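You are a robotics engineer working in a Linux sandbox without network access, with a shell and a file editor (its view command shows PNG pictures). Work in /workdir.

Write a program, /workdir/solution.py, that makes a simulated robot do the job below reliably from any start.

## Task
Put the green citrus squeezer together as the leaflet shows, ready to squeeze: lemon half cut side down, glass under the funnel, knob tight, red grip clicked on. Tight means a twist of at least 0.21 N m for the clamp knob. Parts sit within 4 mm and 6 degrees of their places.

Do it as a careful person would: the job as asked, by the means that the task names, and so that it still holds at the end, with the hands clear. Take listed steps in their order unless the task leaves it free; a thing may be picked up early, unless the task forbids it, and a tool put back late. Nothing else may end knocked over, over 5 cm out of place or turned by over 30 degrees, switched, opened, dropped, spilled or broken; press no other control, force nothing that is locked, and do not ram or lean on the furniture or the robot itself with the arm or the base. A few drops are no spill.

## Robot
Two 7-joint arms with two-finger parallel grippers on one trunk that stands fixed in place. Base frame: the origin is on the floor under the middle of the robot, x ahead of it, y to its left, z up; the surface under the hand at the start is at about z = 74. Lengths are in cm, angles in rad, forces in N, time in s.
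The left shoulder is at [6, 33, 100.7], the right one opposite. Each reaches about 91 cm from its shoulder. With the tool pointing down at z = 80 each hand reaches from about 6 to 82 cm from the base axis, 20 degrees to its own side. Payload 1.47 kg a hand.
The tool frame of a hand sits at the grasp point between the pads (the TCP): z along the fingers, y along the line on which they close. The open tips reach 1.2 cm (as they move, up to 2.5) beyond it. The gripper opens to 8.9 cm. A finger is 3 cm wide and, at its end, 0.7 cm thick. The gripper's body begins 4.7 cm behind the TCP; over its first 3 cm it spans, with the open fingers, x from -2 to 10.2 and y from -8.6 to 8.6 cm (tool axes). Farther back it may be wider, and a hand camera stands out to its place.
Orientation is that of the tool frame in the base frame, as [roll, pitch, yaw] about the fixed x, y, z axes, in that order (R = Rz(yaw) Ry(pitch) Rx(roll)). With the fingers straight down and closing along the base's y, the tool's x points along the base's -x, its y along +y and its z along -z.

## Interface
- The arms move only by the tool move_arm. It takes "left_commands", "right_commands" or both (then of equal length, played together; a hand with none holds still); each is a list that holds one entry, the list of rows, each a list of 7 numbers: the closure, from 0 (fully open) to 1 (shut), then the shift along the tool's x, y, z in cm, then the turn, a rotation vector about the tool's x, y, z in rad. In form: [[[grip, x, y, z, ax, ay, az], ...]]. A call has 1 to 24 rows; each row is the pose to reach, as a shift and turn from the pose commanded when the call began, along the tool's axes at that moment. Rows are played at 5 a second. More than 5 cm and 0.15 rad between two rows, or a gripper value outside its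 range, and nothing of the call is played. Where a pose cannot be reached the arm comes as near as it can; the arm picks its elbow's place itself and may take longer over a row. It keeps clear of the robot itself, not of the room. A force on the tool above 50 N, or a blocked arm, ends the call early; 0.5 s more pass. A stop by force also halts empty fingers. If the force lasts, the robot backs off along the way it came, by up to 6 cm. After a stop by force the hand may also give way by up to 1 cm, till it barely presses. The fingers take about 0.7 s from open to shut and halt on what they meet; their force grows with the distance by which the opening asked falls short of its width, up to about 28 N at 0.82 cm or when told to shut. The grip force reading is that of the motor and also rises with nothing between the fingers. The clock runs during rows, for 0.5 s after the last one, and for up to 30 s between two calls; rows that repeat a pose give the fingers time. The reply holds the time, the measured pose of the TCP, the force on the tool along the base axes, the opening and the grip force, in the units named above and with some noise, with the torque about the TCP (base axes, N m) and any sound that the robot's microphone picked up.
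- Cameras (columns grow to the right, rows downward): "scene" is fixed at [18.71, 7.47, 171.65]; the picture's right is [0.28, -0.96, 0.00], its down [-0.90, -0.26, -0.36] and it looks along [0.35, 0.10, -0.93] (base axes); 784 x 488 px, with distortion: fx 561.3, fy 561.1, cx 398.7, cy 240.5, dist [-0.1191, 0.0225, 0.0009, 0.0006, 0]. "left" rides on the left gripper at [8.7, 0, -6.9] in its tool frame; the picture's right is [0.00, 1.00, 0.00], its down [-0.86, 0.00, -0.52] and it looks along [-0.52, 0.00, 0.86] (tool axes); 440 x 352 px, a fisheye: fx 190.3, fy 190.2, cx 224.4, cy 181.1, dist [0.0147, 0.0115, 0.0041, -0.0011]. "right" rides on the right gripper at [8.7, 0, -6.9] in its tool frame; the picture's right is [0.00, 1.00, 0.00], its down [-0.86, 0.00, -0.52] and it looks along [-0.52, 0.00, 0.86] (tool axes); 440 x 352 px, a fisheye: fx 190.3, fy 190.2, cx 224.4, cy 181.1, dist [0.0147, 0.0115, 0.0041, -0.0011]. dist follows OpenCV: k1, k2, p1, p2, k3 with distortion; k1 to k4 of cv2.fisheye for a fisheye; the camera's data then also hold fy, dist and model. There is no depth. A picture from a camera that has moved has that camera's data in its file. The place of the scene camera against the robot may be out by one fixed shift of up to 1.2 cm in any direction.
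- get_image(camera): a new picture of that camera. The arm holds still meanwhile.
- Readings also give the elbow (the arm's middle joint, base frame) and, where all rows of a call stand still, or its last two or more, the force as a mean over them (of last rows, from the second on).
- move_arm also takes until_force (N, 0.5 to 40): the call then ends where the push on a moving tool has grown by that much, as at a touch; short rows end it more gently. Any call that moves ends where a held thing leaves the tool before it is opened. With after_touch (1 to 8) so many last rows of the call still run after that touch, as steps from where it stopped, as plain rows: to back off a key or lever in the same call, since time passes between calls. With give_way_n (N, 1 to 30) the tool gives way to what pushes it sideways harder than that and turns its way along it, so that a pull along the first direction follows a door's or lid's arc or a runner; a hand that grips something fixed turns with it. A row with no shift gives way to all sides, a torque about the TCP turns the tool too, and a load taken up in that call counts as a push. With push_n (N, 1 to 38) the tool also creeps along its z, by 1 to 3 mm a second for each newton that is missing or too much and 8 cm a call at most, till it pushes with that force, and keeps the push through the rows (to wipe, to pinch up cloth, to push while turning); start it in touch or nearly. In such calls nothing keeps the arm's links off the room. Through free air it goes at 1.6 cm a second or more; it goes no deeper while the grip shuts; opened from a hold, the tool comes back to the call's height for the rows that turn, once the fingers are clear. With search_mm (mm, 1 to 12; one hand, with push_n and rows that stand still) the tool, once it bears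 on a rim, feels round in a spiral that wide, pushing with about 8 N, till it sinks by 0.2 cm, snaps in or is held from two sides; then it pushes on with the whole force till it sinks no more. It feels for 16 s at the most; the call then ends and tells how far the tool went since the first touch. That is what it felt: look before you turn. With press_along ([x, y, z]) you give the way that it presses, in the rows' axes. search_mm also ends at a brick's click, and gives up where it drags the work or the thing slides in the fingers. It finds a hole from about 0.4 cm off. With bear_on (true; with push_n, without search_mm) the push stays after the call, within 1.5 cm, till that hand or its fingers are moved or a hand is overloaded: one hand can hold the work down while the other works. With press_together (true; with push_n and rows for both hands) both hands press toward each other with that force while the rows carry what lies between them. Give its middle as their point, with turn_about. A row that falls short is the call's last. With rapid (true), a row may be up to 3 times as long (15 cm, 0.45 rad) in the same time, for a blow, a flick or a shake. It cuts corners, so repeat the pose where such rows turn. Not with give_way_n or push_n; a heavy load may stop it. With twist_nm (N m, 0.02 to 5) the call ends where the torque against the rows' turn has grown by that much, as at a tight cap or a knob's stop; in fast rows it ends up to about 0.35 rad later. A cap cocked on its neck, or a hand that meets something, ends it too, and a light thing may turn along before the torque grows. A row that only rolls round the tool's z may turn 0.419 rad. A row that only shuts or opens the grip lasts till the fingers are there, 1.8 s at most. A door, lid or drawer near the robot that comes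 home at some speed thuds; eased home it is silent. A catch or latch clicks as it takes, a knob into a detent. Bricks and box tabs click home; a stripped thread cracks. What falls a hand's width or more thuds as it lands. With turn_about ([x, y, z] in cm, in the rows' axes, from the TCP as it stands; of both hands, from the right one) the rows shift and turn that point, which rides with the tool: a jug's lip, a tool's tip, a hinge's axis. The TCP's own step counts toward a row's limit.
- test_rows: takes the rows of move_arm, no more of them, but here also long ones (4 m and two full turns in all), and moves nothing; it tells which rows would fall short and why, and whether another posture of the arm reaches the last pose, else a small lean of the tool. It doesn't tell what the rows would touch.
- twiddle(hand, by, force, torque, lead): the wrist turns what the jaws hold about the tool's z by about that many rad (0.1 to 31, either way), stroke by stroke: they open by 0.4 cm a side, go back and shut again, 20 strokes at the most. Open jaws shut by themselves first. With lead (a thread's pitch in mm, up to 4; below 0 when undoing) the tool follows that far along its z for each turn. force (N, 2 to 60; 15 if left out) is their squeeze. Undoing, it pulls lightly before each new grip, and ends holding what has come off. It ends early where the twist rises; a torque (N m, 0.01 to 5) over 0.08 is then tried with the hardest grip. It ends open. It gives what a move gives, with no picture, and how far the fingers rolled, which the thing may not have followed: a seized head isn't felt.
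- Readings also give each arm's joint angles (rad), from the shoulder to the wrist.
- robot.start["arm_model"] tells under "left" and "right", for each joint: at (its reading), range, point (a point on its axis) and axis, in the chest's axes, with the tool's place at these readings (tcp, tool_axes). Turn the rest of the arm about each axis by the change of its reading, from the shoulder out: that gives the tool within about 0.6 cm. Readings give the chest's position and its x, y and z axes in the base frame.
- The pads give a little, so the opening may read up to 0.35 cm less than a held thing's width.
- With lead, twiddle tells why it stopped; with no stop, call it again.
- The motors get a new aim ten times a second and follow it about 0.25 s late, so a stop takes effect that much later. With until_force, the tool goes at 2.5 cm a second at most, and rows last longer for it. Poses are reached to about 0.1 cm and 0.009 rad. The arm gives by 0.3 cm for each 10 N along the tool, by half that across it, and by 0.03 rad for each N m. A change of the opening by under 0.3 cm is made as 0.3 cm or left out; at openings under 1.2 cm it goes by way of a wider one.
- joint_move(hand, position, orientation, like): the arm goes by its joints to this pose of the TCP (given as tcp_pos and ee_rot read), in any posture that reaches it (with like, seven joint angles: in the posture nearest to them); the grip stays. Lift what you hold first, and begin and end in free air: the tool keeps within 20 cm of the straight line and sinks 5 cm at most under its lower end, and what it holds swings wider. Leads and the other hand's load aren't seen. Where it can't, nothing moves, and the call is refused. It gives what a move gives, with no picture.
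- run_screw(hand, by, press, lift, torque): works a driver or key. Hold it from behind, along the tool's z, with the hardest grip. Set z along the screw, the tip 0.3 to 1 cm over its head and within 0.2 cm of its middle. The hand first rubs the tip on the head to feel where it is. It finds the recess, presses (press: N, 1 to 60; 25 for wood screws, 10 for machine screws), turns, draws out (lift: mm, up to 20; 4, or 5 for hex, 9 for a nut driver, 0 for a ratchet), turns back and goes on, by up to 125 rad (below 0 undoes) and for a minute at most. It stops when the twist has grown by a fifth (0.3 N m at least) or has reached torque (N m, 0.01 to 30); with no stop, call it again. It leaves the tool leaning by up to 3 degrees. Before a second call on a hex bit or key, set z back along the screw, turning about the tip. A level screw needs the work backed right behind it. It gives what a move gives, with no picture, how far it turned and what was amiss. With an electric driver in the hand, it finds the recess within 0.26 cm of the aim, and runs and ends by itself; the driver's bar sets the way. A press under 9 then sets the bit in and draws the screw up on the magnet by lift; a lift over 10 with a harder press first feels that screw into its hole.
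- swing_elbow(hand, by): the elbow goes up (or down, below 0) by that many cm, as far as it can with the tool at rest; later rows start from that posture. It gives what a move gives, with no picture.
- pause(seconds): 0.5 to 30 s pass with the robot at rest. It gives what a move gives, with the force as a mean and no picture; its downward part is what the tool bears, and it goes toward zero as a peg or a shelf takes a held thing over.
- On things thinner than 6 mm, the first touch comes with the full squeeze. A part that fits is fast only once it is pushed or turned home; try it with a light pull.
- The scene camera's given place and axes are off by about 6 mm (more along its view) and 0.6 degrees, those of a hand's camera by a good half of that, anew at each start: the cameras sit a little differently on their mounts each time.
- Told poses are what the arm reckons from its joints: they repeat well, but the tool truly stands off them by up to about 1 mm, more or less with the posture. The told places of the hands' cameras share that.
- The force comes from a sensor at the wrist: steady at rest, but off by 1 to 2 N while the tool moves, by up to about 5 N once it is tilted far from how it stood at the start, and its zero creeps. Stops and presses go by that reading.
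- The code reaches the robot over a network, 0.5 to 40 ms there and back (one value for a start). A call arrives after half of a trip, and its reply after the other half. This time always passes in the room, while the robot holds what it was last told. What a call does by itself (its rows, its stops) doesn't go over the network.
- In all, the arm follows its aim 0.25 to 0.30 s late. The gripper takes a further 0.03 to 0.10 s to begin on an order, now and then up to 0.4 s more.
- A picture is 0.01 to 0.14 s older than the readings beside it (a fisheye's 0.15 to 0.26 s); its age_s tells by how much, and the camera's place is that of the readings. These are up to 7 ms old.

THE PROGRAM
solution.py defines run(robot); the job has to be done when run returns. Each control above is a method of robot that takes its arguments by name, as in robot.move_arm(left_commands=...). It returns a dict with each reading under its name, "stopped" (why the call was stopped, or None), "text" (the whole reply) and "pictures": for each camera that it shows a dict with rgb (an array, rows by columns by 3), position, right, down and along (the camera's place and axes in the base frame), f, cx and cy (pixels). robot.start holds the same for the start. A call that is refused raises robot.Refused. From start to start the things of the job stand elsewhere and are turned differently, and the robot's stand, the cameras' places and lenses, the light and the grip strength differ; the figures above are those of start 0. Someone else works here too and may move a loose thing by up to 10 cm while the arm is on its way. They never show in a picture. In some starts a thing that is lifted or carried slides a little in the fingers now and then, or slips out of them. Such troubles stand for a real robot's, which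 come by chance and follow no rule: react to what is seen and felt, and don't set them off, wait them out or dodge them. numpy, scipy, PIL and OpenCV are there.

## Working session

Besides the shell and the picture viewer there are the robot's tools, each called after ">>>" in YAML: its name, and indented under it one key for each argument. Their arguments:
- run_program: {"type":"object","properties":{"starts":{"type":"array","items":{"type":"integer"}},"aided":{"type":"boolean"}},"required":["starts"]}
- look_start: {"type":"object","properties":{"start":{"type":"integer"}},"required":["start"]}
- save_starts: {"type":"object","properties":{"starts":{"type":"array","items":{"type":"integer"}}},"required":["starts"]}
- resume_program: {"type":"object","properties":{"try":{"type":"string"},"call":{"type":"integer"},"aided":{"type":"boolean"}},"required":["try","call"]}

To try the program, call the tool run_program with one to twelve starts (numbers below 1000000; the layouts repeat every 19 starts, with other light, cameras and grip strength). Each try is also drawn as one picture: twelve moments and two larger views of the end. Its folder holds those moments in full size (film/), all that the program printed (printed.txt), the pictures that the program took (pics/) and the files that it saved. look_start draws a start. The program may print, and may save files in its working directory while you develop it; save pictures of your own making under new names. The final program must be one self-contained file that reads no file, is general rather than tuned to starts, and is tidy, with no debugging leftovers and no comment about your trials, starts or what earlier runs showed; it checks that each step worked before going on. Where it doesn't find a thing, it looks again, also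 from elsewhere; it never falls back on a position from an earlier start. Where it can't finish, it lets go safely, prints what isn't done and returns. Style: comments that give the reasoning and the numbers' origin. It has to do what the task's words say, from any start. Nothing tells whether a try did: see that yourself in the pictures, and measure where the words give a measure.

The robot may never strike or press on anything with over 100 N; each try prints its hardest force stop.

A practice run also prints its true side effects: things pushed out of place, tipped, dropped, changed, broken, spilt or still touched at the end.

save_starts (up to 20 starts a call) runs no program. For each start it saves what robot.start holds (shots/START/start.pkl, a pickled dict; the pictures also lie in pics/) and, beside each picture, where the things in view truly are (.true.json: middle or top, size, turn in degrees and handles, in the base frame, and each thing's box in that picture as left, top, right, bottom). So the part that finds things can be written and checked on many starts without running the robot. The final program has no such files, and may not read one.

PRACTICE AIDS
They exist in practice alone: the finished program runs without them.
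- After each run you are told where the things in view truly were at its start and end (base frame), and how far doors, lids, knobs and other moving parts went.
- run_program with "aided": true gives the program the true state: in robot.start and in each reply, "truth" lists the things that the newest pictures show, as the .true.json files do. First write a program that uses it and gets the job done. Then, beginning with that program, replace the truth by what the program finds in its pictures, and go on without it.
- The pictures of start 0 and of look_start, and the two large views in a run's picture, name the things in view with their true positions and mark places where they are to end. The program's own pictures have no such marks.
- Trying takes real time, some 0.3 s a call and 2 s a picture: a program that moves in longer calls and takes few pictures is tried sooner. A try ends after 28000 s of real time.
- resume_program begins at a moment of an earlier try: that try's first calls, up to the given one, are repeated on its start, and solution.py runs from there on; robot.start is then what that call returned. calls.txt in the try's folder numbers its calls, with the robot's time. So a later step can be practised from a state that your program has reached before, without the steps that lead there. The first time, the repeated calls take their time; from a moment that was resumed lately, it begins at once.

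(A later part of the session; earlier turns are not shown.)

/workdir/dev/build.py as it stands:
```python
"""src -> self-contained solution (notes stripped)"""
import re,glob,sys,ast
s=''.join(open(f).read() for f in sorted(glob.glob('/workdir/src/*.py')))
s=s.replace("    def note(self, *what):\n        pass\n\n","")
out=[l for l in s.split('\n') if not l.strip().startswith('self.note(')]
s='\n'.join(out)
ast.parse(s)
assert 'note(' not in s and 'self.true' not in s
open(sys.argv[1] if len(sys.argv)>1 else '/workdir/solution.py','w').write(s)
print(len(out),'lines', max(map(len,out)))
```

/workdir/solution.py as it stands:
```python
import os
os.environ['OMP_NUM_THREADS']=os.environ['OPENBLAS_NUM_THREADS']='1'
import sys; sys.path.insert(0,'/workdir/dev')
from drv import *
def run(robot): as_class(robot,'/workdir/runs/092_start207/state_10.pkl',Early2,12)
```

```bash
cd /workdir && python3 dev/build.py && python3 dev/lint.py solution.py && python3 -c "import solution" && cp solution.py dev/safe6.py && wc -l solution.py && sed -n '/def lower/,/def torque/p' solution.py
```

```text
2772 lines 120
attrs set()
2771 solution.py
    def lower(self, step, hand):
        """Feel the part down to its seat. Where it stops before that, push; where that doesn't move it, feel round.

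        Feeling round is kept for a part that bears on a rim: one that has slid home would drag the stand along.
        """
        axis, past, stalls = step.seat[:3, 2], 0.0 if step.part.kind == "lemon" else 0.45, 0
        for attempt in range(12):
            if attempt:
                self.jolted, before, along = True, self.height(step), -self.tool(hand)[:3, :3].T @ axis
                rows, how = (1, dict(search_mm=4)) if stalls else (16, {})  # a push creeps about 2 mm a row
                self.play(hand, [self.tool(hand)] * rows, push_n=6 if stalls else 7, press_along=along.tolist(), **how)
                stalls = stalls + 1 if self.height(step) > before - 0.4 else 0
            if not stalls and self.height(step) > step.short + 0.3:
                self.feel(hand, (step.short - past - self.height(step)) * axis, past + 0.3)
            if self.height(step) < step.short + 0.35 or stalls > 2:
                break
        return -1 < self.height(step) - step.short < 0.35  # any deeper, it has passed its seat by

    def torque(self, hand, about):
```

>>> run_program:
  starts: [154,155,156,157,158,159]

```text
start 154: the program ran to its end; ended at 1235 s after 570 calls; force stops 0; side effects: none; picture: runs/097_start154/film.png
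truly, at the start (base frame, cm): squeezer stand middle [48.0, 16.0, 85.8], turned 173.0 degrees; drip dish middle [42.3, 33.6, 74.7], turned 82.0 degrees; juice glass middle [57.2, 32.5, 76.8], turned 146.0 degrees; spacer sleeve middle [56.8, -3.9, 76.4], turned 37.0 degrees; spacer sleeve middle [59.2, 15.4, 76.4], turned -3.0 degrees; funnel bracket middle [55.8, 46.1, 74.9], turned -172.0 degrees; juice funnel middle [67.2, 35.0, 76.2], turned -119.0 degrees; round strainer middle [37.2, -1.5, 74.8], turned -174.0 degrees; small lemon half middle [51.1, -14.3, 75.7], turned 2.0 degrees; squeezer head middle [68.2, 16.9, 78.1], turned -22.0 degrees; lever rod middle [66.5, -8.9, 74.7], turned 123.0 degrees; clamp knob middle [34.3, -11.1, 75.0], turned -89.0 degrees; lever grip middle [61.5, 4.2, 75.2], turned -146.0 degrees; mill paddle middle [40.2, 71.0, 78.7], turned -90.0 degrees; crank knob middle [41.2, 60.5, 75.6], turned -90.0 degrees; thumb nut middle [50.2, 67.0, 74.6], turned -90.0 degrees
truly, at the end (base frame, cm): squeezer stand middle [48.0, 16.0, 85.8], turned 173.0 degrees; drip dish middle [48.1, 17.5, 76.1], turned -29.0 degrees; juice glass middle [48.3, 17.6, 78.5], turned -57.0 degrees; spacer sleeve middle [47.3, 11.4, 87.8], turned 59.0 degrees; spacer sleeve middle [47.4, 11.3, 81.2], turned -10.0 degrees; funnel bracket middle [47.9, 15.7, 84.5], turned 173.0 degrees; juice funnel middle [48.1, 17.6, 84.4], turned 39.0 degrees; round strainer middle [48.1, 17.7, 86.7], turned -46.0 degrees; small lemon half middle [48.2, 17.5, 87.8], turned -127.0 degrees; squeezer head middle [47.3, 15.3, 94.3], turned 172.0 degrees; lever rod middle [44.7, 14.1, 101.0], turned 129.0 degrees; clamp knob middle [47.4, 11.3, 97.2], turned -178.0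 degrees; lever grip middle [44.4, 11.8, 106.8], turned -54.0 degrees; crank knob middle [41.2, 60.5, 75.6], turned -90.0 degrees; crown nut middle [50.2, 60.5, 74.8], turned -90.0 degrees; mill paddle middle [40.2, 71.0, 78.7], turned -90.0 degrees
The squeezer is ready.

start 155: the program ran to its end; ended at 1250 s after 623 calls; force stops 0; side effects: none; picture: runs/097_start155/film.png
truly, at the start (base frame, cm): squeezer stand middle [65.0, 10.1, 85.8], turned -102.0 degrees; drip dish middle [46.9, 1.6, 74.7], turned -159.0 degrees; juice glass middle [73.0, 25.7, 76.8], turned 48.0 degrees; spacer sleeve middle [69.3, 40.7, 76.4], turned 77.0 degrees; spacer sleeve middle [77.9, 5.0, 76.4], turned -6.0 degrees; funnel bracket middle [58.7, 31.0, 74.9], turned -148.0 degrees; juice funnel middle [48.5, 15.7, 76.2], turned 55.0 degrees; round strainer middle [77.7, -6.9, 74.8], turned 9.0 degrees; small lemon half middle [62.4, -8.0, 75.7], turned -30.0 degrees; squeezer head middle [48.5, -9.6, 78.1], turned 67.0 degrees; lever rod middle [76.8, -18.2, 74.7], turned 91.0 degrees; clamp knob middle [47.9, -21.9, 75.0], turned -169.0 degrees; lever grip middle [68.4, -20.4, 75.2], turned -175.0 degrees; crank knob middle [51.2, 50.5, 75.6], turned -90.0 degrees; crown nut middle [60.2, 50.5, 74.8], turned -90.0 degrees; thumb nut middle [60.2, 57.0, 74.6], turned -90.0 degrees
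truly, at the end (base frame, cm): squeezer stand middle [65.1, 10.2, 85.8], turned -103.0 degrees; drip dish middle [63.5, 10.5, 76.1], turned 128.0 degrees; juice glass middle [63.6, 10.4, 78.5], turned -160.0 degrees; spacer sleeve middle [69.7, 9.1, 87.8], turned 2.0 degrees; spacer sleeve middle [69.6, 9.1, 81.2], turned -79.0 degrees; funnel bracket middle [65.4, 10.1, 84.5], turned -103.0 degrees; juice funnel middle [63.7, 10.5, 84.4], turned 162.0 degrees; round strainer middle [63.8, 10.5, 86.7], turned 10.0 degrees; small lemon half middle [63.6, 10.4, 87.8], turned 3.0 degrees; squeezer head middle [65.7, 9.4, 94.3], turned -103.0 degrees; lever rod middle [66.6, 6.7, 101.0], turned 77.0 degrees; clamp knob middle [69.7, 9.1, 97.2], turned -85.0 degrees; lever grip middle [68.8, 6.2, 106.8], turned -104.0 degrees; crank knob middle [51.2, 50.5, 75.6], turned -90.0 degrees; mill paddle middle [50.2, 61.0, 78.7], turned -90.0 degrees; crown nut middle [60.2, 50.5, 74.8], turned -90.0 degrees
The squeezer is ready.

start 156: the program ran to its end; ended at 1254 s after 581 calls; force stops 0; side effects: none; picture: runs/097_start156/film.png
truly, at the start (base frame, cm): squeezer stand middle [58.2, 10.0, 85.8], turned -90.0 degrees; drip dish middle [47.4, 25.4, 74.7], turned -173.0 degrees; juice glass middle [46.1, 38.1, 76.8], turned -153.0 degrees; spacer sleeve middle [44.7, 8.7, 76.4], turned -152.0 degrees; spacer sleeve middle [59.8, 27.0, 76.4], turned 40.0 degrees; funnel bracket middle [59.6, 39.2, 74.9], turned -142.0 degrees; juice funnel middle [70.7, 25.5, 76.2], turned 16.0 degrees; round strainer middle [63.8, -23.7, 74.8], turned -134.0 degrees; small lemon half middle [70.2, -2.9, 75.7], turned 158.0 degrees; squeezer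 head middle [73.3, 11.2, 78.1], turned -39.0 degrees; lever rod middle [59.8, -9.7, 74.7], turned 99.0 degrees; clamp knob middle [41.9, -3.6, 75.0], turned -178.0 degrees; lever grip middle [72.0, -11.5, 75.2], turned -61.0 degrees; crank knob middle [46.2, 55.5, 75.6], turned -90.0 degrees
truly, at the end (base frame, cm): squeezer stand middle [58.2, 10.0, 85.8], turned -90.0 degrees; drip dish middle [56.8, 10.0, 76.1], turned -113.0 degrees; juice glass middle [56.8, 10.0, 78.5], turned -108.0 degrees; spacer sleeve middle [62.9, 10.1, 81.2], turned -108.0 degrees; spacer sleeve middle [62.8, 10.0, 87.8], turned 145.0 degrees; funnel bracket middle [58.5, 10.0, 84.5], turned -90.0 degrees; juice funnel middle [56.6, 10.1, 84.4], turned 16.0 degrees; round strainer middle [56.7, 10.0, 86.7], turned 86.0 degrees; small lemon half middle [56.6, 10.2, 87.8], turned -67.0 degrees; squeezer head middle [59.0, 9.5, 94.3], turned -90.0 degrees; lever rod middle [60.5, 7.0, 101.0], turned 87.0 degrees; clamp knob middle [62.9, 10.0, 97.2], turned 19.0 degrees; lever grip middle [62.8, 7.0, 106.8], turned 91.0 degrees; crank knob middle [46.2, 55.5, 75.6], turned -90.0 degrees; mill paddle middle [45.2, 66.0, 78.7], turned -90.0 degrees; crown nut middle [55.2, 55.5, 74.8], turned -90.0 degrees
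The squeezer is ready.

start 157: the program ran to its end; ended at 1126 s after 540 calls; force stops 0; side effects: none; picture: runs/097_start157/film.png
truly, at the start (base frame, cm): squeezer stand middle [55.5, 7.0, 85.8], turned -1.0 degrees; drip dish middle [38.6, 15.3, 74.7], turned 151.0 degrees; juice glass middle [38.3, 4.3, 76.8], turned 176.0 degrees; spacer sleeve middle [63.9, -5.6, 76.4], turned -36.0 degrees; spacer sleeve middle [67.7, 5.4, 76.4], turned -52.0 degrees; funnel bracket middle [49.8, 36.4, 74.9], turned -102.0 degrees; juice funnel middle [60.1, 22.8, 76.2], turned 78.0 degrees; round strainer middle [35.6, -11.8, 74.8], turned 139.0 degrees; small lemon half middle [38.7, -21.8, 75.7], turned 167.0 degrees; squeezer head middle [53.5, -16.2, 78.1], turned 85.0 degrees; lever rod middle [57.8, -28.2, 74.7], turned 81.0 degrees; clamp knob middle [36.1, -2.7, 75.0], turned -116.0 degrees; lever grip middle [69.9, -18.2, 75.2], turned -104.0 degrees; crank knob middle [41.2, 45.5, 75.6], turned -90.0 degrees; crown nut middle [50.2, 45.5, 74.8], turned -90.0 degrees
truly, at the end (base frame, cm): squeezer stand middle [55.5, 7.0, 85.8], turned -1.0 degrees; drip dish middle [55.3, 5.4, 76.1], turned -105.0 degrees; juice glass middle [55.5, 5.5, 78.5], turned 159.0 degrees; spacer sleeve middle [55.6, 11.7, 81.2], turned -38.0 degrees; spacer sleeve middle [55.6, 11.7, 87.8], turned -51.0 degrees; funnel bracket middle [55.5, 7.3, 84.5], turned -1.0 degrees; juice funnel middle [55.5, 5.6, 84.4], turned -67.0 degrees; round strainer middle [55.5, 5.6, 86.7], turned -148.0 degrees; small lemon half middle [55.4, 5.5, 87.8], turned -29.0 degrees; squeezer head middle [56.1, 7.8, 94.3], turned -2.0 degrees; lever rod middle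 [58.5, 9.2, 101.0], turned 99.0 degrees; clamp knob middle [55.6, 11.7, 97.2], turned 168.0 degrees; lever grip middle [58.6, 11.5, 106.8], turned -85.0 degrees; mill paddle middle [40.2, 56.0, 78.7], turned -90.0 degrees; crank knob middle [41.2, 45.5, 75.6], turned -90.0 degrees; thumb nut middle [50.2, 52.0, 74.6], turned -90.0 degrees
The squeezer is ready.

start 158: the program ran to its end; ended at 1157 s after 555 calls; force stops 0; side effects: none; picture: runs/097_start158/film.png
truly, at the start (base frame, cm): squeezer stand middle [53.7, 10.1, 85.8], turned -86.0 degrees; drip dish middle [41.7, 45.8, 74.7], turned -154.0 degrees; juice glass middle [37.2, 22.9, 76.8], turned 176.0 degrees; spacer sleeve middle [48.9, 25.6, 76.4], turned -32.0 degrees; spacer sleeve middle [65.7, 17.0, 76.4], turned 166.0 degrees; funnel bracket middle [61.5, 40.0, 74.9], turned -27.0 degrees; juice funnel middle [59.2, 26.6, 76.2], turned -24.0 degrees; round strainer middle [39.4, 7.6, 74.8], turned 0.0 degrees; small lemon half middle [52.6, -11.3, 75.7], turned -15.0 degrees; squeezer head middle [53.2, -2.6, 78.1], turned 88.0 degrees; lever rod middle [61.4, -14.2, 74.7], turned 65.0 degrees; clamp knob middle [36.6, -19.7, 75.0], turned -129.0 degrees; lever grip middle [39.3, -1.1, 75.2], turned -81.0 degrees
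truly, at the end (base frame, cm): squeezer stand middle [53.7, 10.1, 85.8], turned -87.0 degrees; drip dish middle [52.3, 9.9, 76.1], turned 134.0 degrees; juice glass middle [52.2, 10.0, 78.5], turned 29.0 degrees; funnel bracket middle [54.1, 10.0, 84.5], turned -87.0 degrees; juice funnel middle [52.3, 9.9, 84.4], turned 85.0 degrees; round strainer middle [52.3, 9.8, 86.7], turned 17.0 degrees; small lemon half middle [52.3, 9.9, 87.8], turned 91.0 degrees; squeezer head middle [54.6, 9.5, 94.3], turned -87.0 degrees; lever rod middle [56.2, 7.2, 101.0], turned 90.0 degrees; clamp knob middle [58.4, 10.3, 97.2], turned -114.0 degrees; lever grip middle [58.5, 7.3, 106.8], turned 103.0 degrees; crank knob middle [41.2, 60.5, 75.6], turned -90.0 degrees; crown nut middle [50.2, 60.5, 74.8], turned -90.0 degrees; mill paddle middle [40.2, 71.0, 78.7], turned -90.0 degrees; cup deck middle [55.7, -60.8, 75.7], turned -90.0 degrees; thumb nut middle [50.2, 67.0, 74.6], turned -90.0 degrees
The squeezer is ready.

start 159: the program ran to its end; ended at 1215 s after 562 calls; force stops 0; side effects: none; picture: runs/097_start159/film.png
truly, at the start (base frame, cm): squeezer stand middle [65.0, 16.5, 85.8], turned 85.0 degrees; drip dish middle [36.9, 29.6, 74.7], turned 174.0 degrees; juice glass middle [37.5, 48.2, 76.8], turned -103.0 degrees; spacer sleeve middle [44.9, 11.3, 76.4], turned 56.0 degrees; spacer sleeve middle [67.1, 28.6, 76.4], turned 8.0 degrees; funnel bracket middle [61.6, 46.0, 74.9], turned 125.0 degrees; juice funnel middle [46.8, 28.6, 76.2], turned 89.0 degrees; round strainer middle [46.3, 3.1, 74.8], turned -107.0 degrees; small lemon half middle [69.1, 0.4, 75.7], turned -122.0 degrees; squeezer head middle [36.6,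 -20.4, 78.1], turned 24.0 degrees; lever rod middle [56.2, -8.1, 74.7], turned 71.0 degrees; clamp knob middle [39.0, -8.3, 75.0], turned 64.0 degrees; lever grip middle [45.7, -6.7, 75.2], turned -60.0 degrees
truly, at the end (base frame, cm): squeezer stand middle [64.9, 16.5, 85.8], turned 85.0 degrees; drip dish middle [66.5, 16.3, 76.1], turned 123.0 degrees; juice glass middle [66.7, 16.4, 78.5], turned -173.0 degrees; spacer sleeve middle [60.3, 17.0, 87.8], turned 96.0 degrees; spacer sleeve middle [60.3, 17.0, 81.2], turned 2.0 degrees; funnel bracket middle [64.6, 16.6, 84.5], turned 85.0 degrees; juice funnel middle [66.5, 16.4, 84.4], turned -6.0 degrees; round strainer middle [66.5, 16.3, 86.7], turned 98.0 degrees; small lemon half middle [66.5, 16.4, 87.8], turned 36.0 degrees; squeezer head middle [64.2, 17.2, 94.3], turned 85.0 degrees; lever rod middle [62.9, 19.7, 101.0], turned -72.0 degrees; clamp knob middle [60.3, 17.0, 97.2], turned 72.0 degrees; lever grip middle [60.6, 19.9, 106.8], turned 100.0 degrees; crank knob middle [41.2, 60.5, 75.6], turned -90.0 degrees; crown nut middle [50.2, 60.5, 74.8], turned -90.0 degrees; mill paddle middle [40.2, 71.0, 78.7], turned -90.0 degrees
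The squeezer is ready.
```

```bash
cd /workdir && cat > dev/judge.py <<'E'
import sys,re,numpy as np
# reads pasted "truly, at the end" lines from stdin
ref={'drip dish':(1.5,0,76.1),'juice glass':(1.5,0,78.5),'funnel bracket':(-0.3,0,84.5),'juice funnel':(1.5,0,84.3),'round strainer':(1.5,0,86.6),'small lemon half':(1.5,0,87.7),'squeezer head':(-0.8,0.5,94.3),'clamp knob':(-4.7,0,97.2),'lever rod':(-2.3,3.0,101.0),'lever grip':(-4.6,3.0,106.8)}
for line in sys.stdin:
    T={m[0].strip():(np.array(eval(m[1])),float(m[2])) for m in re.findall(r'([a-z ]+) middle (\[.*?\]), turned (-?[\d.]+)',line)}
    if not T: continue
    s,a=T['squeezer stand']; a=np.radians(a-90); R=np.array([[np.cos(a),np.sin(a)],[-np.sin(a),np.cos(a)]])
    print(line[:4],' '.join('%s %.1f'%(k.split()[-1],10*np.linalg.norm(np.r_[R@(T[k][0]-s)[:2],T[k][0][2]]-v)) for k,v in ref.items() if k in T))
E
python3 dev/judge.py <<'E'
154 squeezer stand middle [48.0, 16.0, 85.8], turned 173.0 degrees; drip dish middle [48.1, 17.5, 76.1], turned -29.0 degrees; juice glass middle [48.3, 17.6, 78.5], turned -57.0; juice funnel middle [48.1, 17.6, 84.4], turned 39.0; round strainer middle [48.1, 17.7, 86.7], turned -46.0; small lemon half middle [48.2, 17.5, 87.8], turned -127.0; squeezer head middle [47.3, 15.3, 94.3], turned 172.0; lever rod middle [44.7, 14.1, 101.0], turned 129.0; lever grip middle [44.4, 11.8, 106.8], turned -54.0
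155 squeezer stand middle [65.1, 10.2, 85.8], turned -103.0; drip dish middle [63.5, 10.5, 76.1], turned 128.0; juice glass middle [63.6, 10.4, 78.5], turned -160.0; juice funnel middle [63.7, 10.5, 84.4], turned 162.0; round strainer middle [63.8, 10.5, 86.7], turned 10.0; small lemon half middle [63.6, 10.4, 87.8], turned 3.0; squeezer head middle [65.7, 9.4, 94.3], turned -103.0; lever rod middle [66.6, 6.7, 101.0], turned 77.0; lever grip middle [68.8, 6.2, 106.8], turned -104.0
156 squeezer stand middle [58.2, 10.0, 85.8], turned -90.0; drip dish middle [56.8, 10.0, 76.1], turned -113.0; juice glass middle [56.8, 10.0, 78.5], turned -108.0; juice funnel middle [56.6, 10.1, 84.4], turned 16.0; round strainer middle [56.7, 10.0, 86.7], turned 86.0; small lemon half middle [56.6, 10.2, 87.8], turned -67.0; squeezer head middle [59.0, 9.5, 94.3], turned -90.0; lever rod middle [60.5, 7.0, 101.0], turned 87.0; lever grip middle [62.8, 7.0, 106.8], turned 91.0
157 squeezer stand middle [55.5, 7.0, 85.8], turned -1.0; drip dish middle [55.3, 5.4, 76.1], turned -105.0; juice glass middle [55.5, 5.5, 78.5], turned 159.0; juice funnel middle [55.5, 5.6, 84.4], turned -67.0; round strainer middle [55.5, 5.6, 86.7], turned -148.0; small lemon half middle [55.4, 5.5, 87.8], turned -29.0; squeezer head middle [56.1, 7.8, 94.3], turned -2.0; lever rod middle [58.5, 9.2, 101.0], turned 99.0; lever grip middle [58.6, 11.5, 106.8], turned -85.0
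158 squeezer stand middle [53.7, 10.1, 85.8], turned -87.0; drip dish middle [52.3, 9.9, 76.1], turned 134.0; juice glass middle [52.2, 10.0, 78.5], turned 29.0; juice funnel middle [52.3, 9.9, 84.4], turned 85.0; round strainer middle [52.3, 9.8, 86.7], turned 17.0; small lemon half middle [52.3, 9.9, 87.8], turned 91.0; squeezer head middle [54.6, 9.5, 94.3], turned -87.0; lever rod middle [56.2, 7.2, 101.0], turned 90.0; lever grip middle [58.5, 7.3, 106.8], turned 103.0
159 squeezer stand middle [64.9, 16.5, 85.8], turned 85.0; drip dish middle [66.5, 16.3, 76.1], turned 123.0; juice glass middle [66.7, 16.4, 78.5], turned -173.0; juice funnel middle [66.5, 16.4, 84.4], turned -6.0; round strainer middle [66.5, 16.3, 86.7], turned 98.0; small lemon half middle [66.5, 16.4, 87.8], turned 36.0; squeezer head middle [64.2, 17.2, 94.3], turned 85.0; lever rod middle [62.9, 19.7, 101.0], turned -72.0; lever grip middle [60.6, 19.9, 106.8], turned 100.0
E
cat runs/097_start158/printed.txt | cut -c1-300 | tail -5
```

```text
154  dish 0.8 glass 1.6 funnel 1.7 strainer 2.5 half 1.0 head 1.1 rod 0.5 grip 0.6
155  dish 1.4 glass 1.4 funnel 1.2 strainer 1.9 half 1.7 head 1.5 rod 0.9 grip 1.2
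156  dish 1.0 glass 1.0 funnel 1.7 strainer 1.0 half 2.4 head 0.0 rod 0.0 grip 0.0
157  dish 2.0 glass 0.3 funnel 1.4 strainer 1.4 half 1.2 head 0.9 rod 0.6 grip 0.5
158  dish 1.6 glass 0.2 funnel 1.9 strainer 2.6 half 1.9 head 1.6 rod 0.5 grip 0.7
159  dish 1.3 glass 3.1 funnel 1.5 strainer 1.6 half 1.5 head 1.4 rod 0.3 grip 0.2
The squeezer is ready.
```

View /workdir/runs/097_start158/film.png

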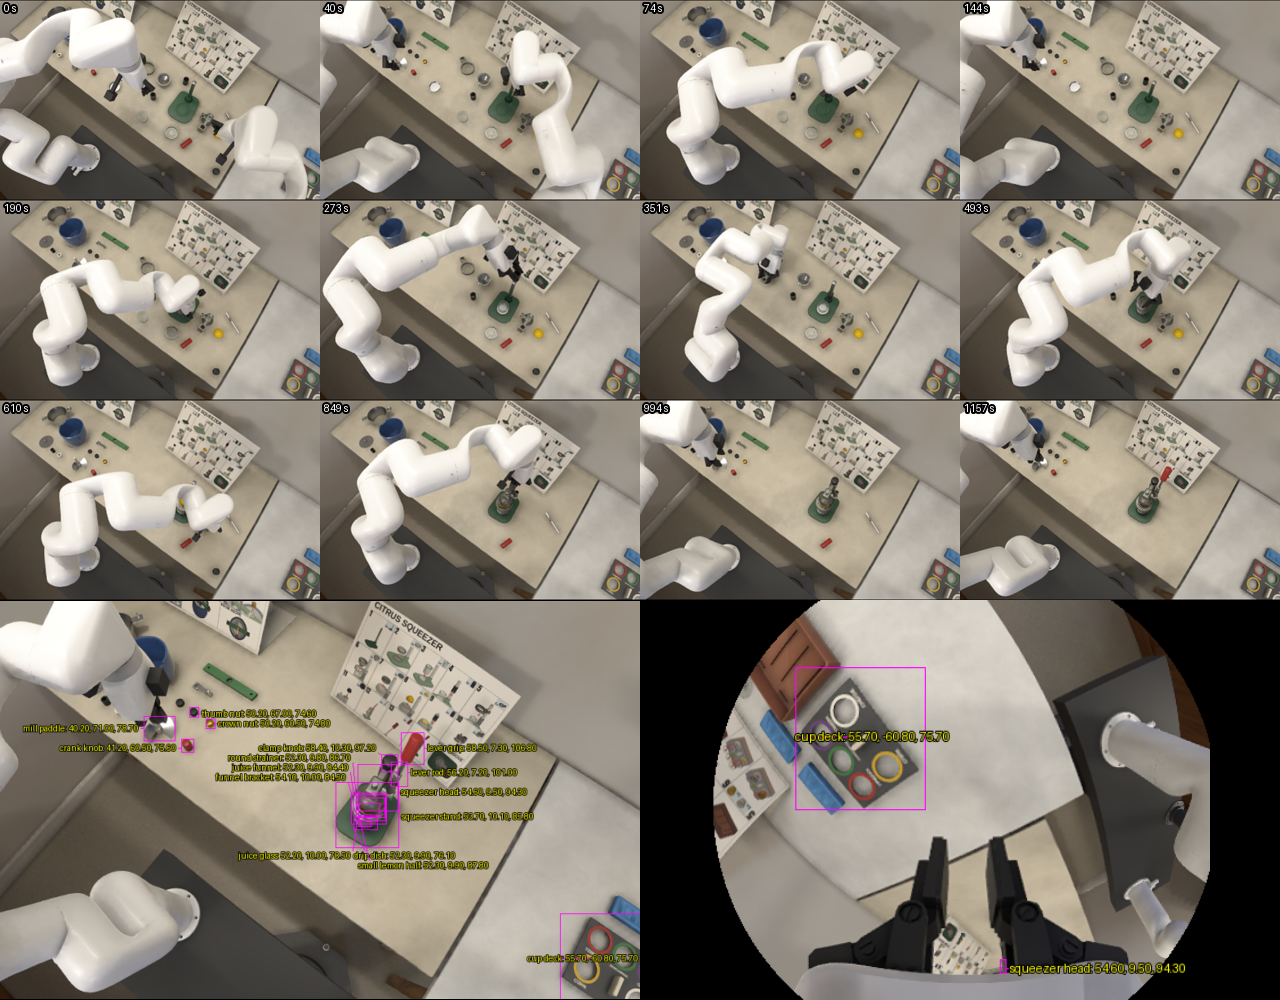

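```bash
cd /workdir && sed -n 1,40p solution.py; grep -n -i -E "trial|\bstarts?\b|earlier|practice|debug|truth|open\(|pickle|print\(|note|TODO|in runs|tried" solution.py | cut -c1-170
```

```text
"""Put the citrus squeezer together in the leaflet's order.

The hand cameras survey the table, and models of the parts are fitted to their pictures. Each part is then
measured again from just above, taken in a way that also lets the hand reach its seat, felt down onto that seat
and looked at there. The knob is turned until the wrist reads it tight, and the red grip is pressed until it is
heard to snap. A part that has been moved or has slipped is searched for, and its step is tried again.
"""
from collections import defaultdict, namedtuple
from functools import cached_property, lru_cache
from itertools import product, repeat

import cv2
import numpy as np
from numpy.linalg import inv
from scipy import ndimage
from scipy.optimize import linear_sum_assignment
from scipy.spatial import cKDTree
from scipy.spatial.transform import Rotation

TABLE = 74.0  # height of the work top, from the task's description
HANDS = ("left", "right")
EX, EY, EZ = np.eye(3)


def other(hand):
    return HANDS[hand == "left"]


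def side(hand):
    return 1 if hand == "left" else -1


# ---------------------------------------------------------------- geometry
# A pose is a 4 x 4 matrix; lengths are in cm and angles in rad throughout.

def unit(v):
    v = np.asarray(v, float)
    return v / (np.linalg.norm(v, axis=-1, keepdims=True) + 1e-12)


6:heard to snap. A part that has been moved or has slipped is searched for, and its step is tried again.
659:        self.thing, self.start = thing, thing.pose.copy()
666:        self.thing.pose = self.pivot @ pose(self.x[:3], self.x[3:]) @ inv(self.pivot) @ self.start
1037:    tried = rough if kind == "lemon" else rough[:3]  # its silhouette hardly tells which way it leans
1038:    for at in [at for score, at in tried if score > max(0.3, 0.85 * rough[0][0])]:
1204:    def __init__(self, start, hand):
1205:        model, chest, axes = start["arm_model"][hand], np.array(start["chest position"]), np.array(start["chest axes"])
1247:        Q, start = np.tile(rest, (len(goals), 1)), self.forward(rest[None])[2][0]
1248:        lean = np.array([swing(start[:3, 2], g[:3, 2]) for g in goals])
1251:            between[:, :3, :3] = Rotation.from_rotvec(f * lean).as_matrix() @ start[:3, :3]
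1252:            between[:, :3, 3] = start[:3, 3] + f * (goals[:, :3, 3] - start[:3, 3])
1640:        self.robot, self.reply = robot, robot.start
1641:        self.arms = {hand: Arm(robot.start, hand) for hand in HANDS}
1734:REST = np.array([0, -0.26, 0, 2.04, 0, 1.35, 0])  # elbow up, fingers down: the arms' posture at the start
2514:        The hand bears down with 3 to 6 N, which starts the thread and keeps the stand from rocking and turning along.
2520:        start, room, turned = self.tool(hand), self.free_arc(hand, knob, middle, 1), 0.0
2524:            light = self.reading(hand, "contact_force")[2] - unloaded < 4 and self.tool(hand)[2, 3] > start[2, 3] - 0.2
2532:            turned, twist = wrap(-yaw_of(self.tool(hand) @ inv(start)) - room / 2) + room / 2, self.twist(hand) - idle
2696:        """Make the state known again before a step is tried anew."""
2770:            print(f"Stopped: {trouble}.")
2771:    print("Not done: " + ", ".join(job.undone()) if job.undone() else "The squeezer is ready.")
```

```bash
cd /workdir && sed -n '/the parts/,/def rests/p' src/30_parts.py | sed -n 1,200p; grep -c "" runs/097_start15*/printed.txt; grep -h -i -E "thud|heard" runs/097_start15*/calls.txt | head
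```

```text
# Sizes were measured on the parts with the hand cameras. Each part's frame has
# its origin at the bottom of its mating axis and z the way it points when
# fitted. The stand's frame is at the foot of the column, x toward the dish.

CUP_AXIS = 6.25  # from the column to the axis that dish, glass, funnel and lemon share
SHOULDER = 22.2  # where the square column ends and the threaded stud begins
STUD_TOP = 23.8
SOCKET = pose((3.86, 3.0, 7.31), EY * np.radians(-20))  # mouth of the lever socket, in the head's frame
ROD_STUB, ROD_COLLAR, ROD_LENGTH = 3.15, 4.95, 11.8  # ends of the short stub, the hex collar and the shaft
GRIP_LENGTH = 5.8
ROD_DEPTH = 2.1  # how far the rod goes into its socket
GRIP_DEPTH = 2.55  # how far the red grip goes over the rod


def base_shape():
    half = [(-2.9, 3.82), (-2.23, 4.99), (-1.21, 5.6), (8.91, 6.32), (10.52, 5.74), (11.64, 4.73), (12.37, 3.28)]
    plate = [(x, -y) for x, y in half] + half[::-1]
    s = Shape(0.3).block(plate, 0.3, 1.33, weight=0).loop(plate, 1.33).loop(plate, 0.3)
    return s.circle(2.07, 1.41, 0.5).circle(1.46, 4.72, 0.5).lathe([(2.05, 1.35), (1.42, 4.75)])


def stand_shape(s):
    s.block(square(0.74), 4.7, SHOULDER - 0.2, weight=0).loop(square(0.76), SHOULDER - 0.18, trim=0.1)
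    for corner in square(0.72):
        s.line((*corner, 5.5), (*corner, SHOULDER - 0.3))
    s.lathe([(0.38, SHOULDER), (0.38, STUD_TOP - 0.06)]).circle(0.37, STUD_TOP - 0.06)
    return s.at(pose((CUP_AXIS, 0, 0))).circle(3.14, 1.41, 0.5)


def dish_shape():
    s = Shape().circle(2.96, 1.3).circle(2.66, 0.28).circle(2.7, 0, 0.3)
    return s.lathe([(2.7, 0), (2.96, 1.3)], capped(frustum_planes(2.64, 0.25, 2.9, 1.3), 0.25, 2), 0.5)


def glass_shape():
    """Its rim's two edges and its thick foot show; its sides hardly do."""
    s = Shape().circle(2.64, 5.65, 0.5).circle(2.31, 5.65, 0.5).circle(1.85, 1.04).circle(2.13, 0.1)
    return s.lathe([(2.1, 0), (2.15, 0.5)], weight=0).lathe([(2.15, 0.5), (2.64, 5.62)], weight=0.15, opaque=False)


def sleeve_shape():
    s = Shape().circle(1.43, 4.74).circle(1.4, 0.05).circle(1.13, 4.85, 0.3)
    return s.lathe([(1.4, 0), (1.42, 4.76)])


def bracket_shape():
    s = Shape().block(square(1.35), 0, 1.8, prism_planes(square(0.88)), inset=0.06).loop(square(0.88), 1.8, 1.5, 0.15)
    s.block(rectangle(1.35, 2.5, -1, 1), 0, 1.8, weight=0)
    s.at(pose((CUP_AXIS, 0, 0))).circle(3.86, 1.82).circle(3.86, 0, 0.5).circle(3.32, 1.75).circle(3.29, 0, 0.5)
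    return s.lathe([(3.86, 0), (3.86, 1.82)], frustum_planes(3.29, 0, 3.34, 1.82))


def funnel_shape():
    s = Shape().circle(3.49, 4.36).circle(2.9, 2.49).circle(1.1, 0.89)
    s.lathe([(1.25, 0), (1.25, 0.8)], frustum_planes(1.2, 0, 1.2, 1), 0)
    s.lathe([(1.25, 0.8), (3.02, 2.2)], frustum_planes(1.1, 0.85, 2.92, 2.35), 0)
    return s.lathe([(3.02, 2.2), (3.5, 4.38)], frustum_planes(2.95, 2.2, 3.2, 4.38), 0.3)


def strainer_shape():
    s = Shape().circle(3.06, 1.58).circle(2.9, 1.68).circle(2.9, 0.27).circle(3.07, 0.04, 0.3)
    return s.lathe([(3.04, 0), (3.08, 1.6)], capped(frustum_planes(2.92, 0.26, 2.9, 1.68), 0.26, 2), 0.5)


def lemon_shape():
    dome = [(2.46 * np.cos(a) ** 0.91, 2.98 * np.sin(a) ** 0.71) for a in np.linspace(0, 1.5, 24)]
    return Shape(0.1).circle(2.44, 0).lathe(dome)


def head_shape():
    s = Shape().block(square(1.35), 0, 6.0, prism_planes(square(0.87)), inset=0.06).loop(square(0.87), 6.0, 2, 0.15)
    s.block(rectangle(1.35, 3.74, -0.62, 0.62), 2.7, 5.68)
    s.block(rectangle(3.74, 7.6, -1.24, 1.24), 2.4, 5.9, inset=0.08)
    s.at(pose((6.2, 0, 0))).circle(0.595, 8.1).lathe([(0.595, 5.9), (0.595, 8.1)])
    s.circle(2.98, 0).lathe([(2.98, 0), (2.7, 0.8), (2.0, 1.6), (1.0, 2.1)], weight=0)
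    s.at(pose((5.01, 0, 4.08), EX * -np.pi / 2)).circle(1.17, 4.06).lathe([(1.17, 1.3), (1.17, 4.06)])
    s.at(SOCKET).circle(0.9, 0).circle(0.52, -0.08, 2)
    return s.lathe([(0.9, -2.2), (0.9, 0)], frustum_planes(0.55, -2, 0.55, 0))


def knob_shape():
    return Shape(0.15).block(polygon(1.6, 8, np.pi / 8), 0.06, 1.9, trim=0.1)


def rod_shape():
    s = Shape().circle(0.49, 0, 2).lathe([(0.49, 0), (0.49, ROD_STUB)])
    s.block(polygon(0.86, 6, np.pi / 6), ROD_STUB, ROD_COLLAR, trim=0.05)
    return s.lathe([(0.49, ROD_COLLAR), (0.49, ROD_LENGTH - 0.05)]).circle(0.49, ROD_LENGTH - 0.05, 2)


def grip_shape():
    s = Shape().circle(1.19, 0.03, 2).circle(1.12, GRIP_LENGTH - 0.03, 2)
    return s.lathe([(1.2, 0), (1.2, GRIP_LENGTH)])


def leaflet_shape():
    """A board on its lower front edge, leaning back along x."""
    s = Shape(0.8, 1.0).at(pose(turn=EY * np.radians(22)))
    corners = [(0, -21, 0), (0, 21, 0), (0, 21, 28.5), (0, -21, 28.5)]
    for a, b in zip(corners, corners[1:] + corners[:1]):
        s.line(a, b)
    s.block(rectangle(0, 0.4, -21, 21), 0, 28.5, weight=0)
    s.skin = s.skin * (1, 1.04, 1.02) - 0.8 * EX  # it is light and less well measured than the parts
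    return s


SHAPES = dict(leaflet=leaflet_shape(), stand=stand_shape(base_shape()), dish=dish_shape(), glass=glass_shape(),
              sleeve=sleeve_shape(), bracket=bracket_shape(), funnel=funnel_shape(), strainer=strainer_shape(),
              lemon=lemon_shape(), head=head_shape(), knob=knob_shape(), rod=rod_shape(), grip=grip_shape())

# The leaflet's steps 2 to 13: each part, what it is lined up with, and its place in that one's frame.
# The heights are the sums of the parts below.
STEPS = [("dish", "stand", pose((CUP_AXIS, 0, 1.4))), ("glass", "stand", pose((CUP_AXIS, 0, 1.65))),
         ("sleeve", "stand", pose((0, 0, 4.8))), ("bracket", "stand", pose((0, 0, 9.6))),
         ("funnel", "stand", pose((CUP_AXIS, 0, 8.0))), ("strainer", "funnel", pose((0, 0, 3.65))),
         ("lemon", "stand", pose((CUP_AXIS, 0, 11.95))), ("sleeve", "stand", pose((0, 0, 11.4))),
         ("head", "stand", pose((0, 0, 16.2))), ("knob", "stand", pose((0, 0, SHOULDER))),
         ("rod", "head", SOCKET @ pose((0, 0, -ROD_DEPTH))), ("grip", "rod", pose((0, 0, ROD_LENGTH - GRIP_DEPTH)))]

# How a part lies on the table, before its own shift and turn. The rod rests on
# a flat of its collar and on its long end, so its stub points 2 degrees up.
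LYING = dict(rod=pose((0, 0, 0.75), EY * np.radians(92)) @ pose((0, 0, -4.0)),
             grip=pose((0, 0, 1.2), EY * np.pi / 2) @ pose((0, 0, -GRIP_LENGTH / 2)))


def tipped(foot, shoulder):
    """How a round part lies that has fallen over onto two of its edges, each given as (radius, z)."""
    at = pose(turn=EY * np.arctan2(shoulder[1] - foot[1], shoulder[0] - foot[0]))
    return shifted(at, -apply(at, (foot[0], 0, foot[1]))[2] * EZ)


def grounded(kind, at):
    """The pose raised or lowered until the part's lowest point is at 0."""
    return shifted(at, -apply(at, SHAPES[kind].skin)[:, 2].min() * EZ)


# The faces of the head's hull that its weight stays over: two with its collar up, three on a side, its top, its back.
HEAD_UPS = ((-0.97, 0, -0.26), (-0.79, -0.6, -0.12), (-0.02, 0.96, -0.28), (0.46, -0.89, 0), (0.2, -0.89, 0.41),
            (0.29, 0, -0.96), (1, 0, 0))
LENGTHS = dict(grip=GRIP_LENGTH, knob=1.96, sleeve=4.76, dish=1.3, strainer=1.68)  # of parts with two like ends
PANS = ("dish", "strainer")  # these look much the same either way up


def end_for_end(kind):
    return pose((0, 0, LENGTHS[kind]), np.pi * EX)


# How parts can come to lie that fall over when they slip from the fingers; the lemon rests on its dome at 149 degrees.
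FALLEN = dict(sleeve=[tipped((1.42, 0), (1.42, 4.76))], glass=[tipped((2.13, 0.1), (2.64, 5.62))],
              funnel=[tipped((1.27, 0), (3.0, 2.28)), tipped((3.02, 2.2), (3.5, 4.38)), tipped((3.5, 4.38), (0, 4.38))],
              lemon=[tipped((1.4, 2.64), (0.54, 3.15)), tipped((0.1, 2.98), (0, 2.98))],
              knob=[tipped((1.48, 0), (1.48, 1.9)), tipped((1.48, 1.9), (0, 1.9))],
              dish=[end_for_end("dish")], strainer=[end_for_end("strainer")],
              head=[grounded("head", pose(turn=swing(up, EZ))) for up in HEAD_UPS])


def rests(kind):
runs/097_start154/printed.txt:1
runs/097_start155/printed.txt:1
runs/097_start156/printed.txt:1
runs/097_start157/printed.txt:1
runs/097_start158/printed.txt:1
runs/097_start159/printed.txt:1
```

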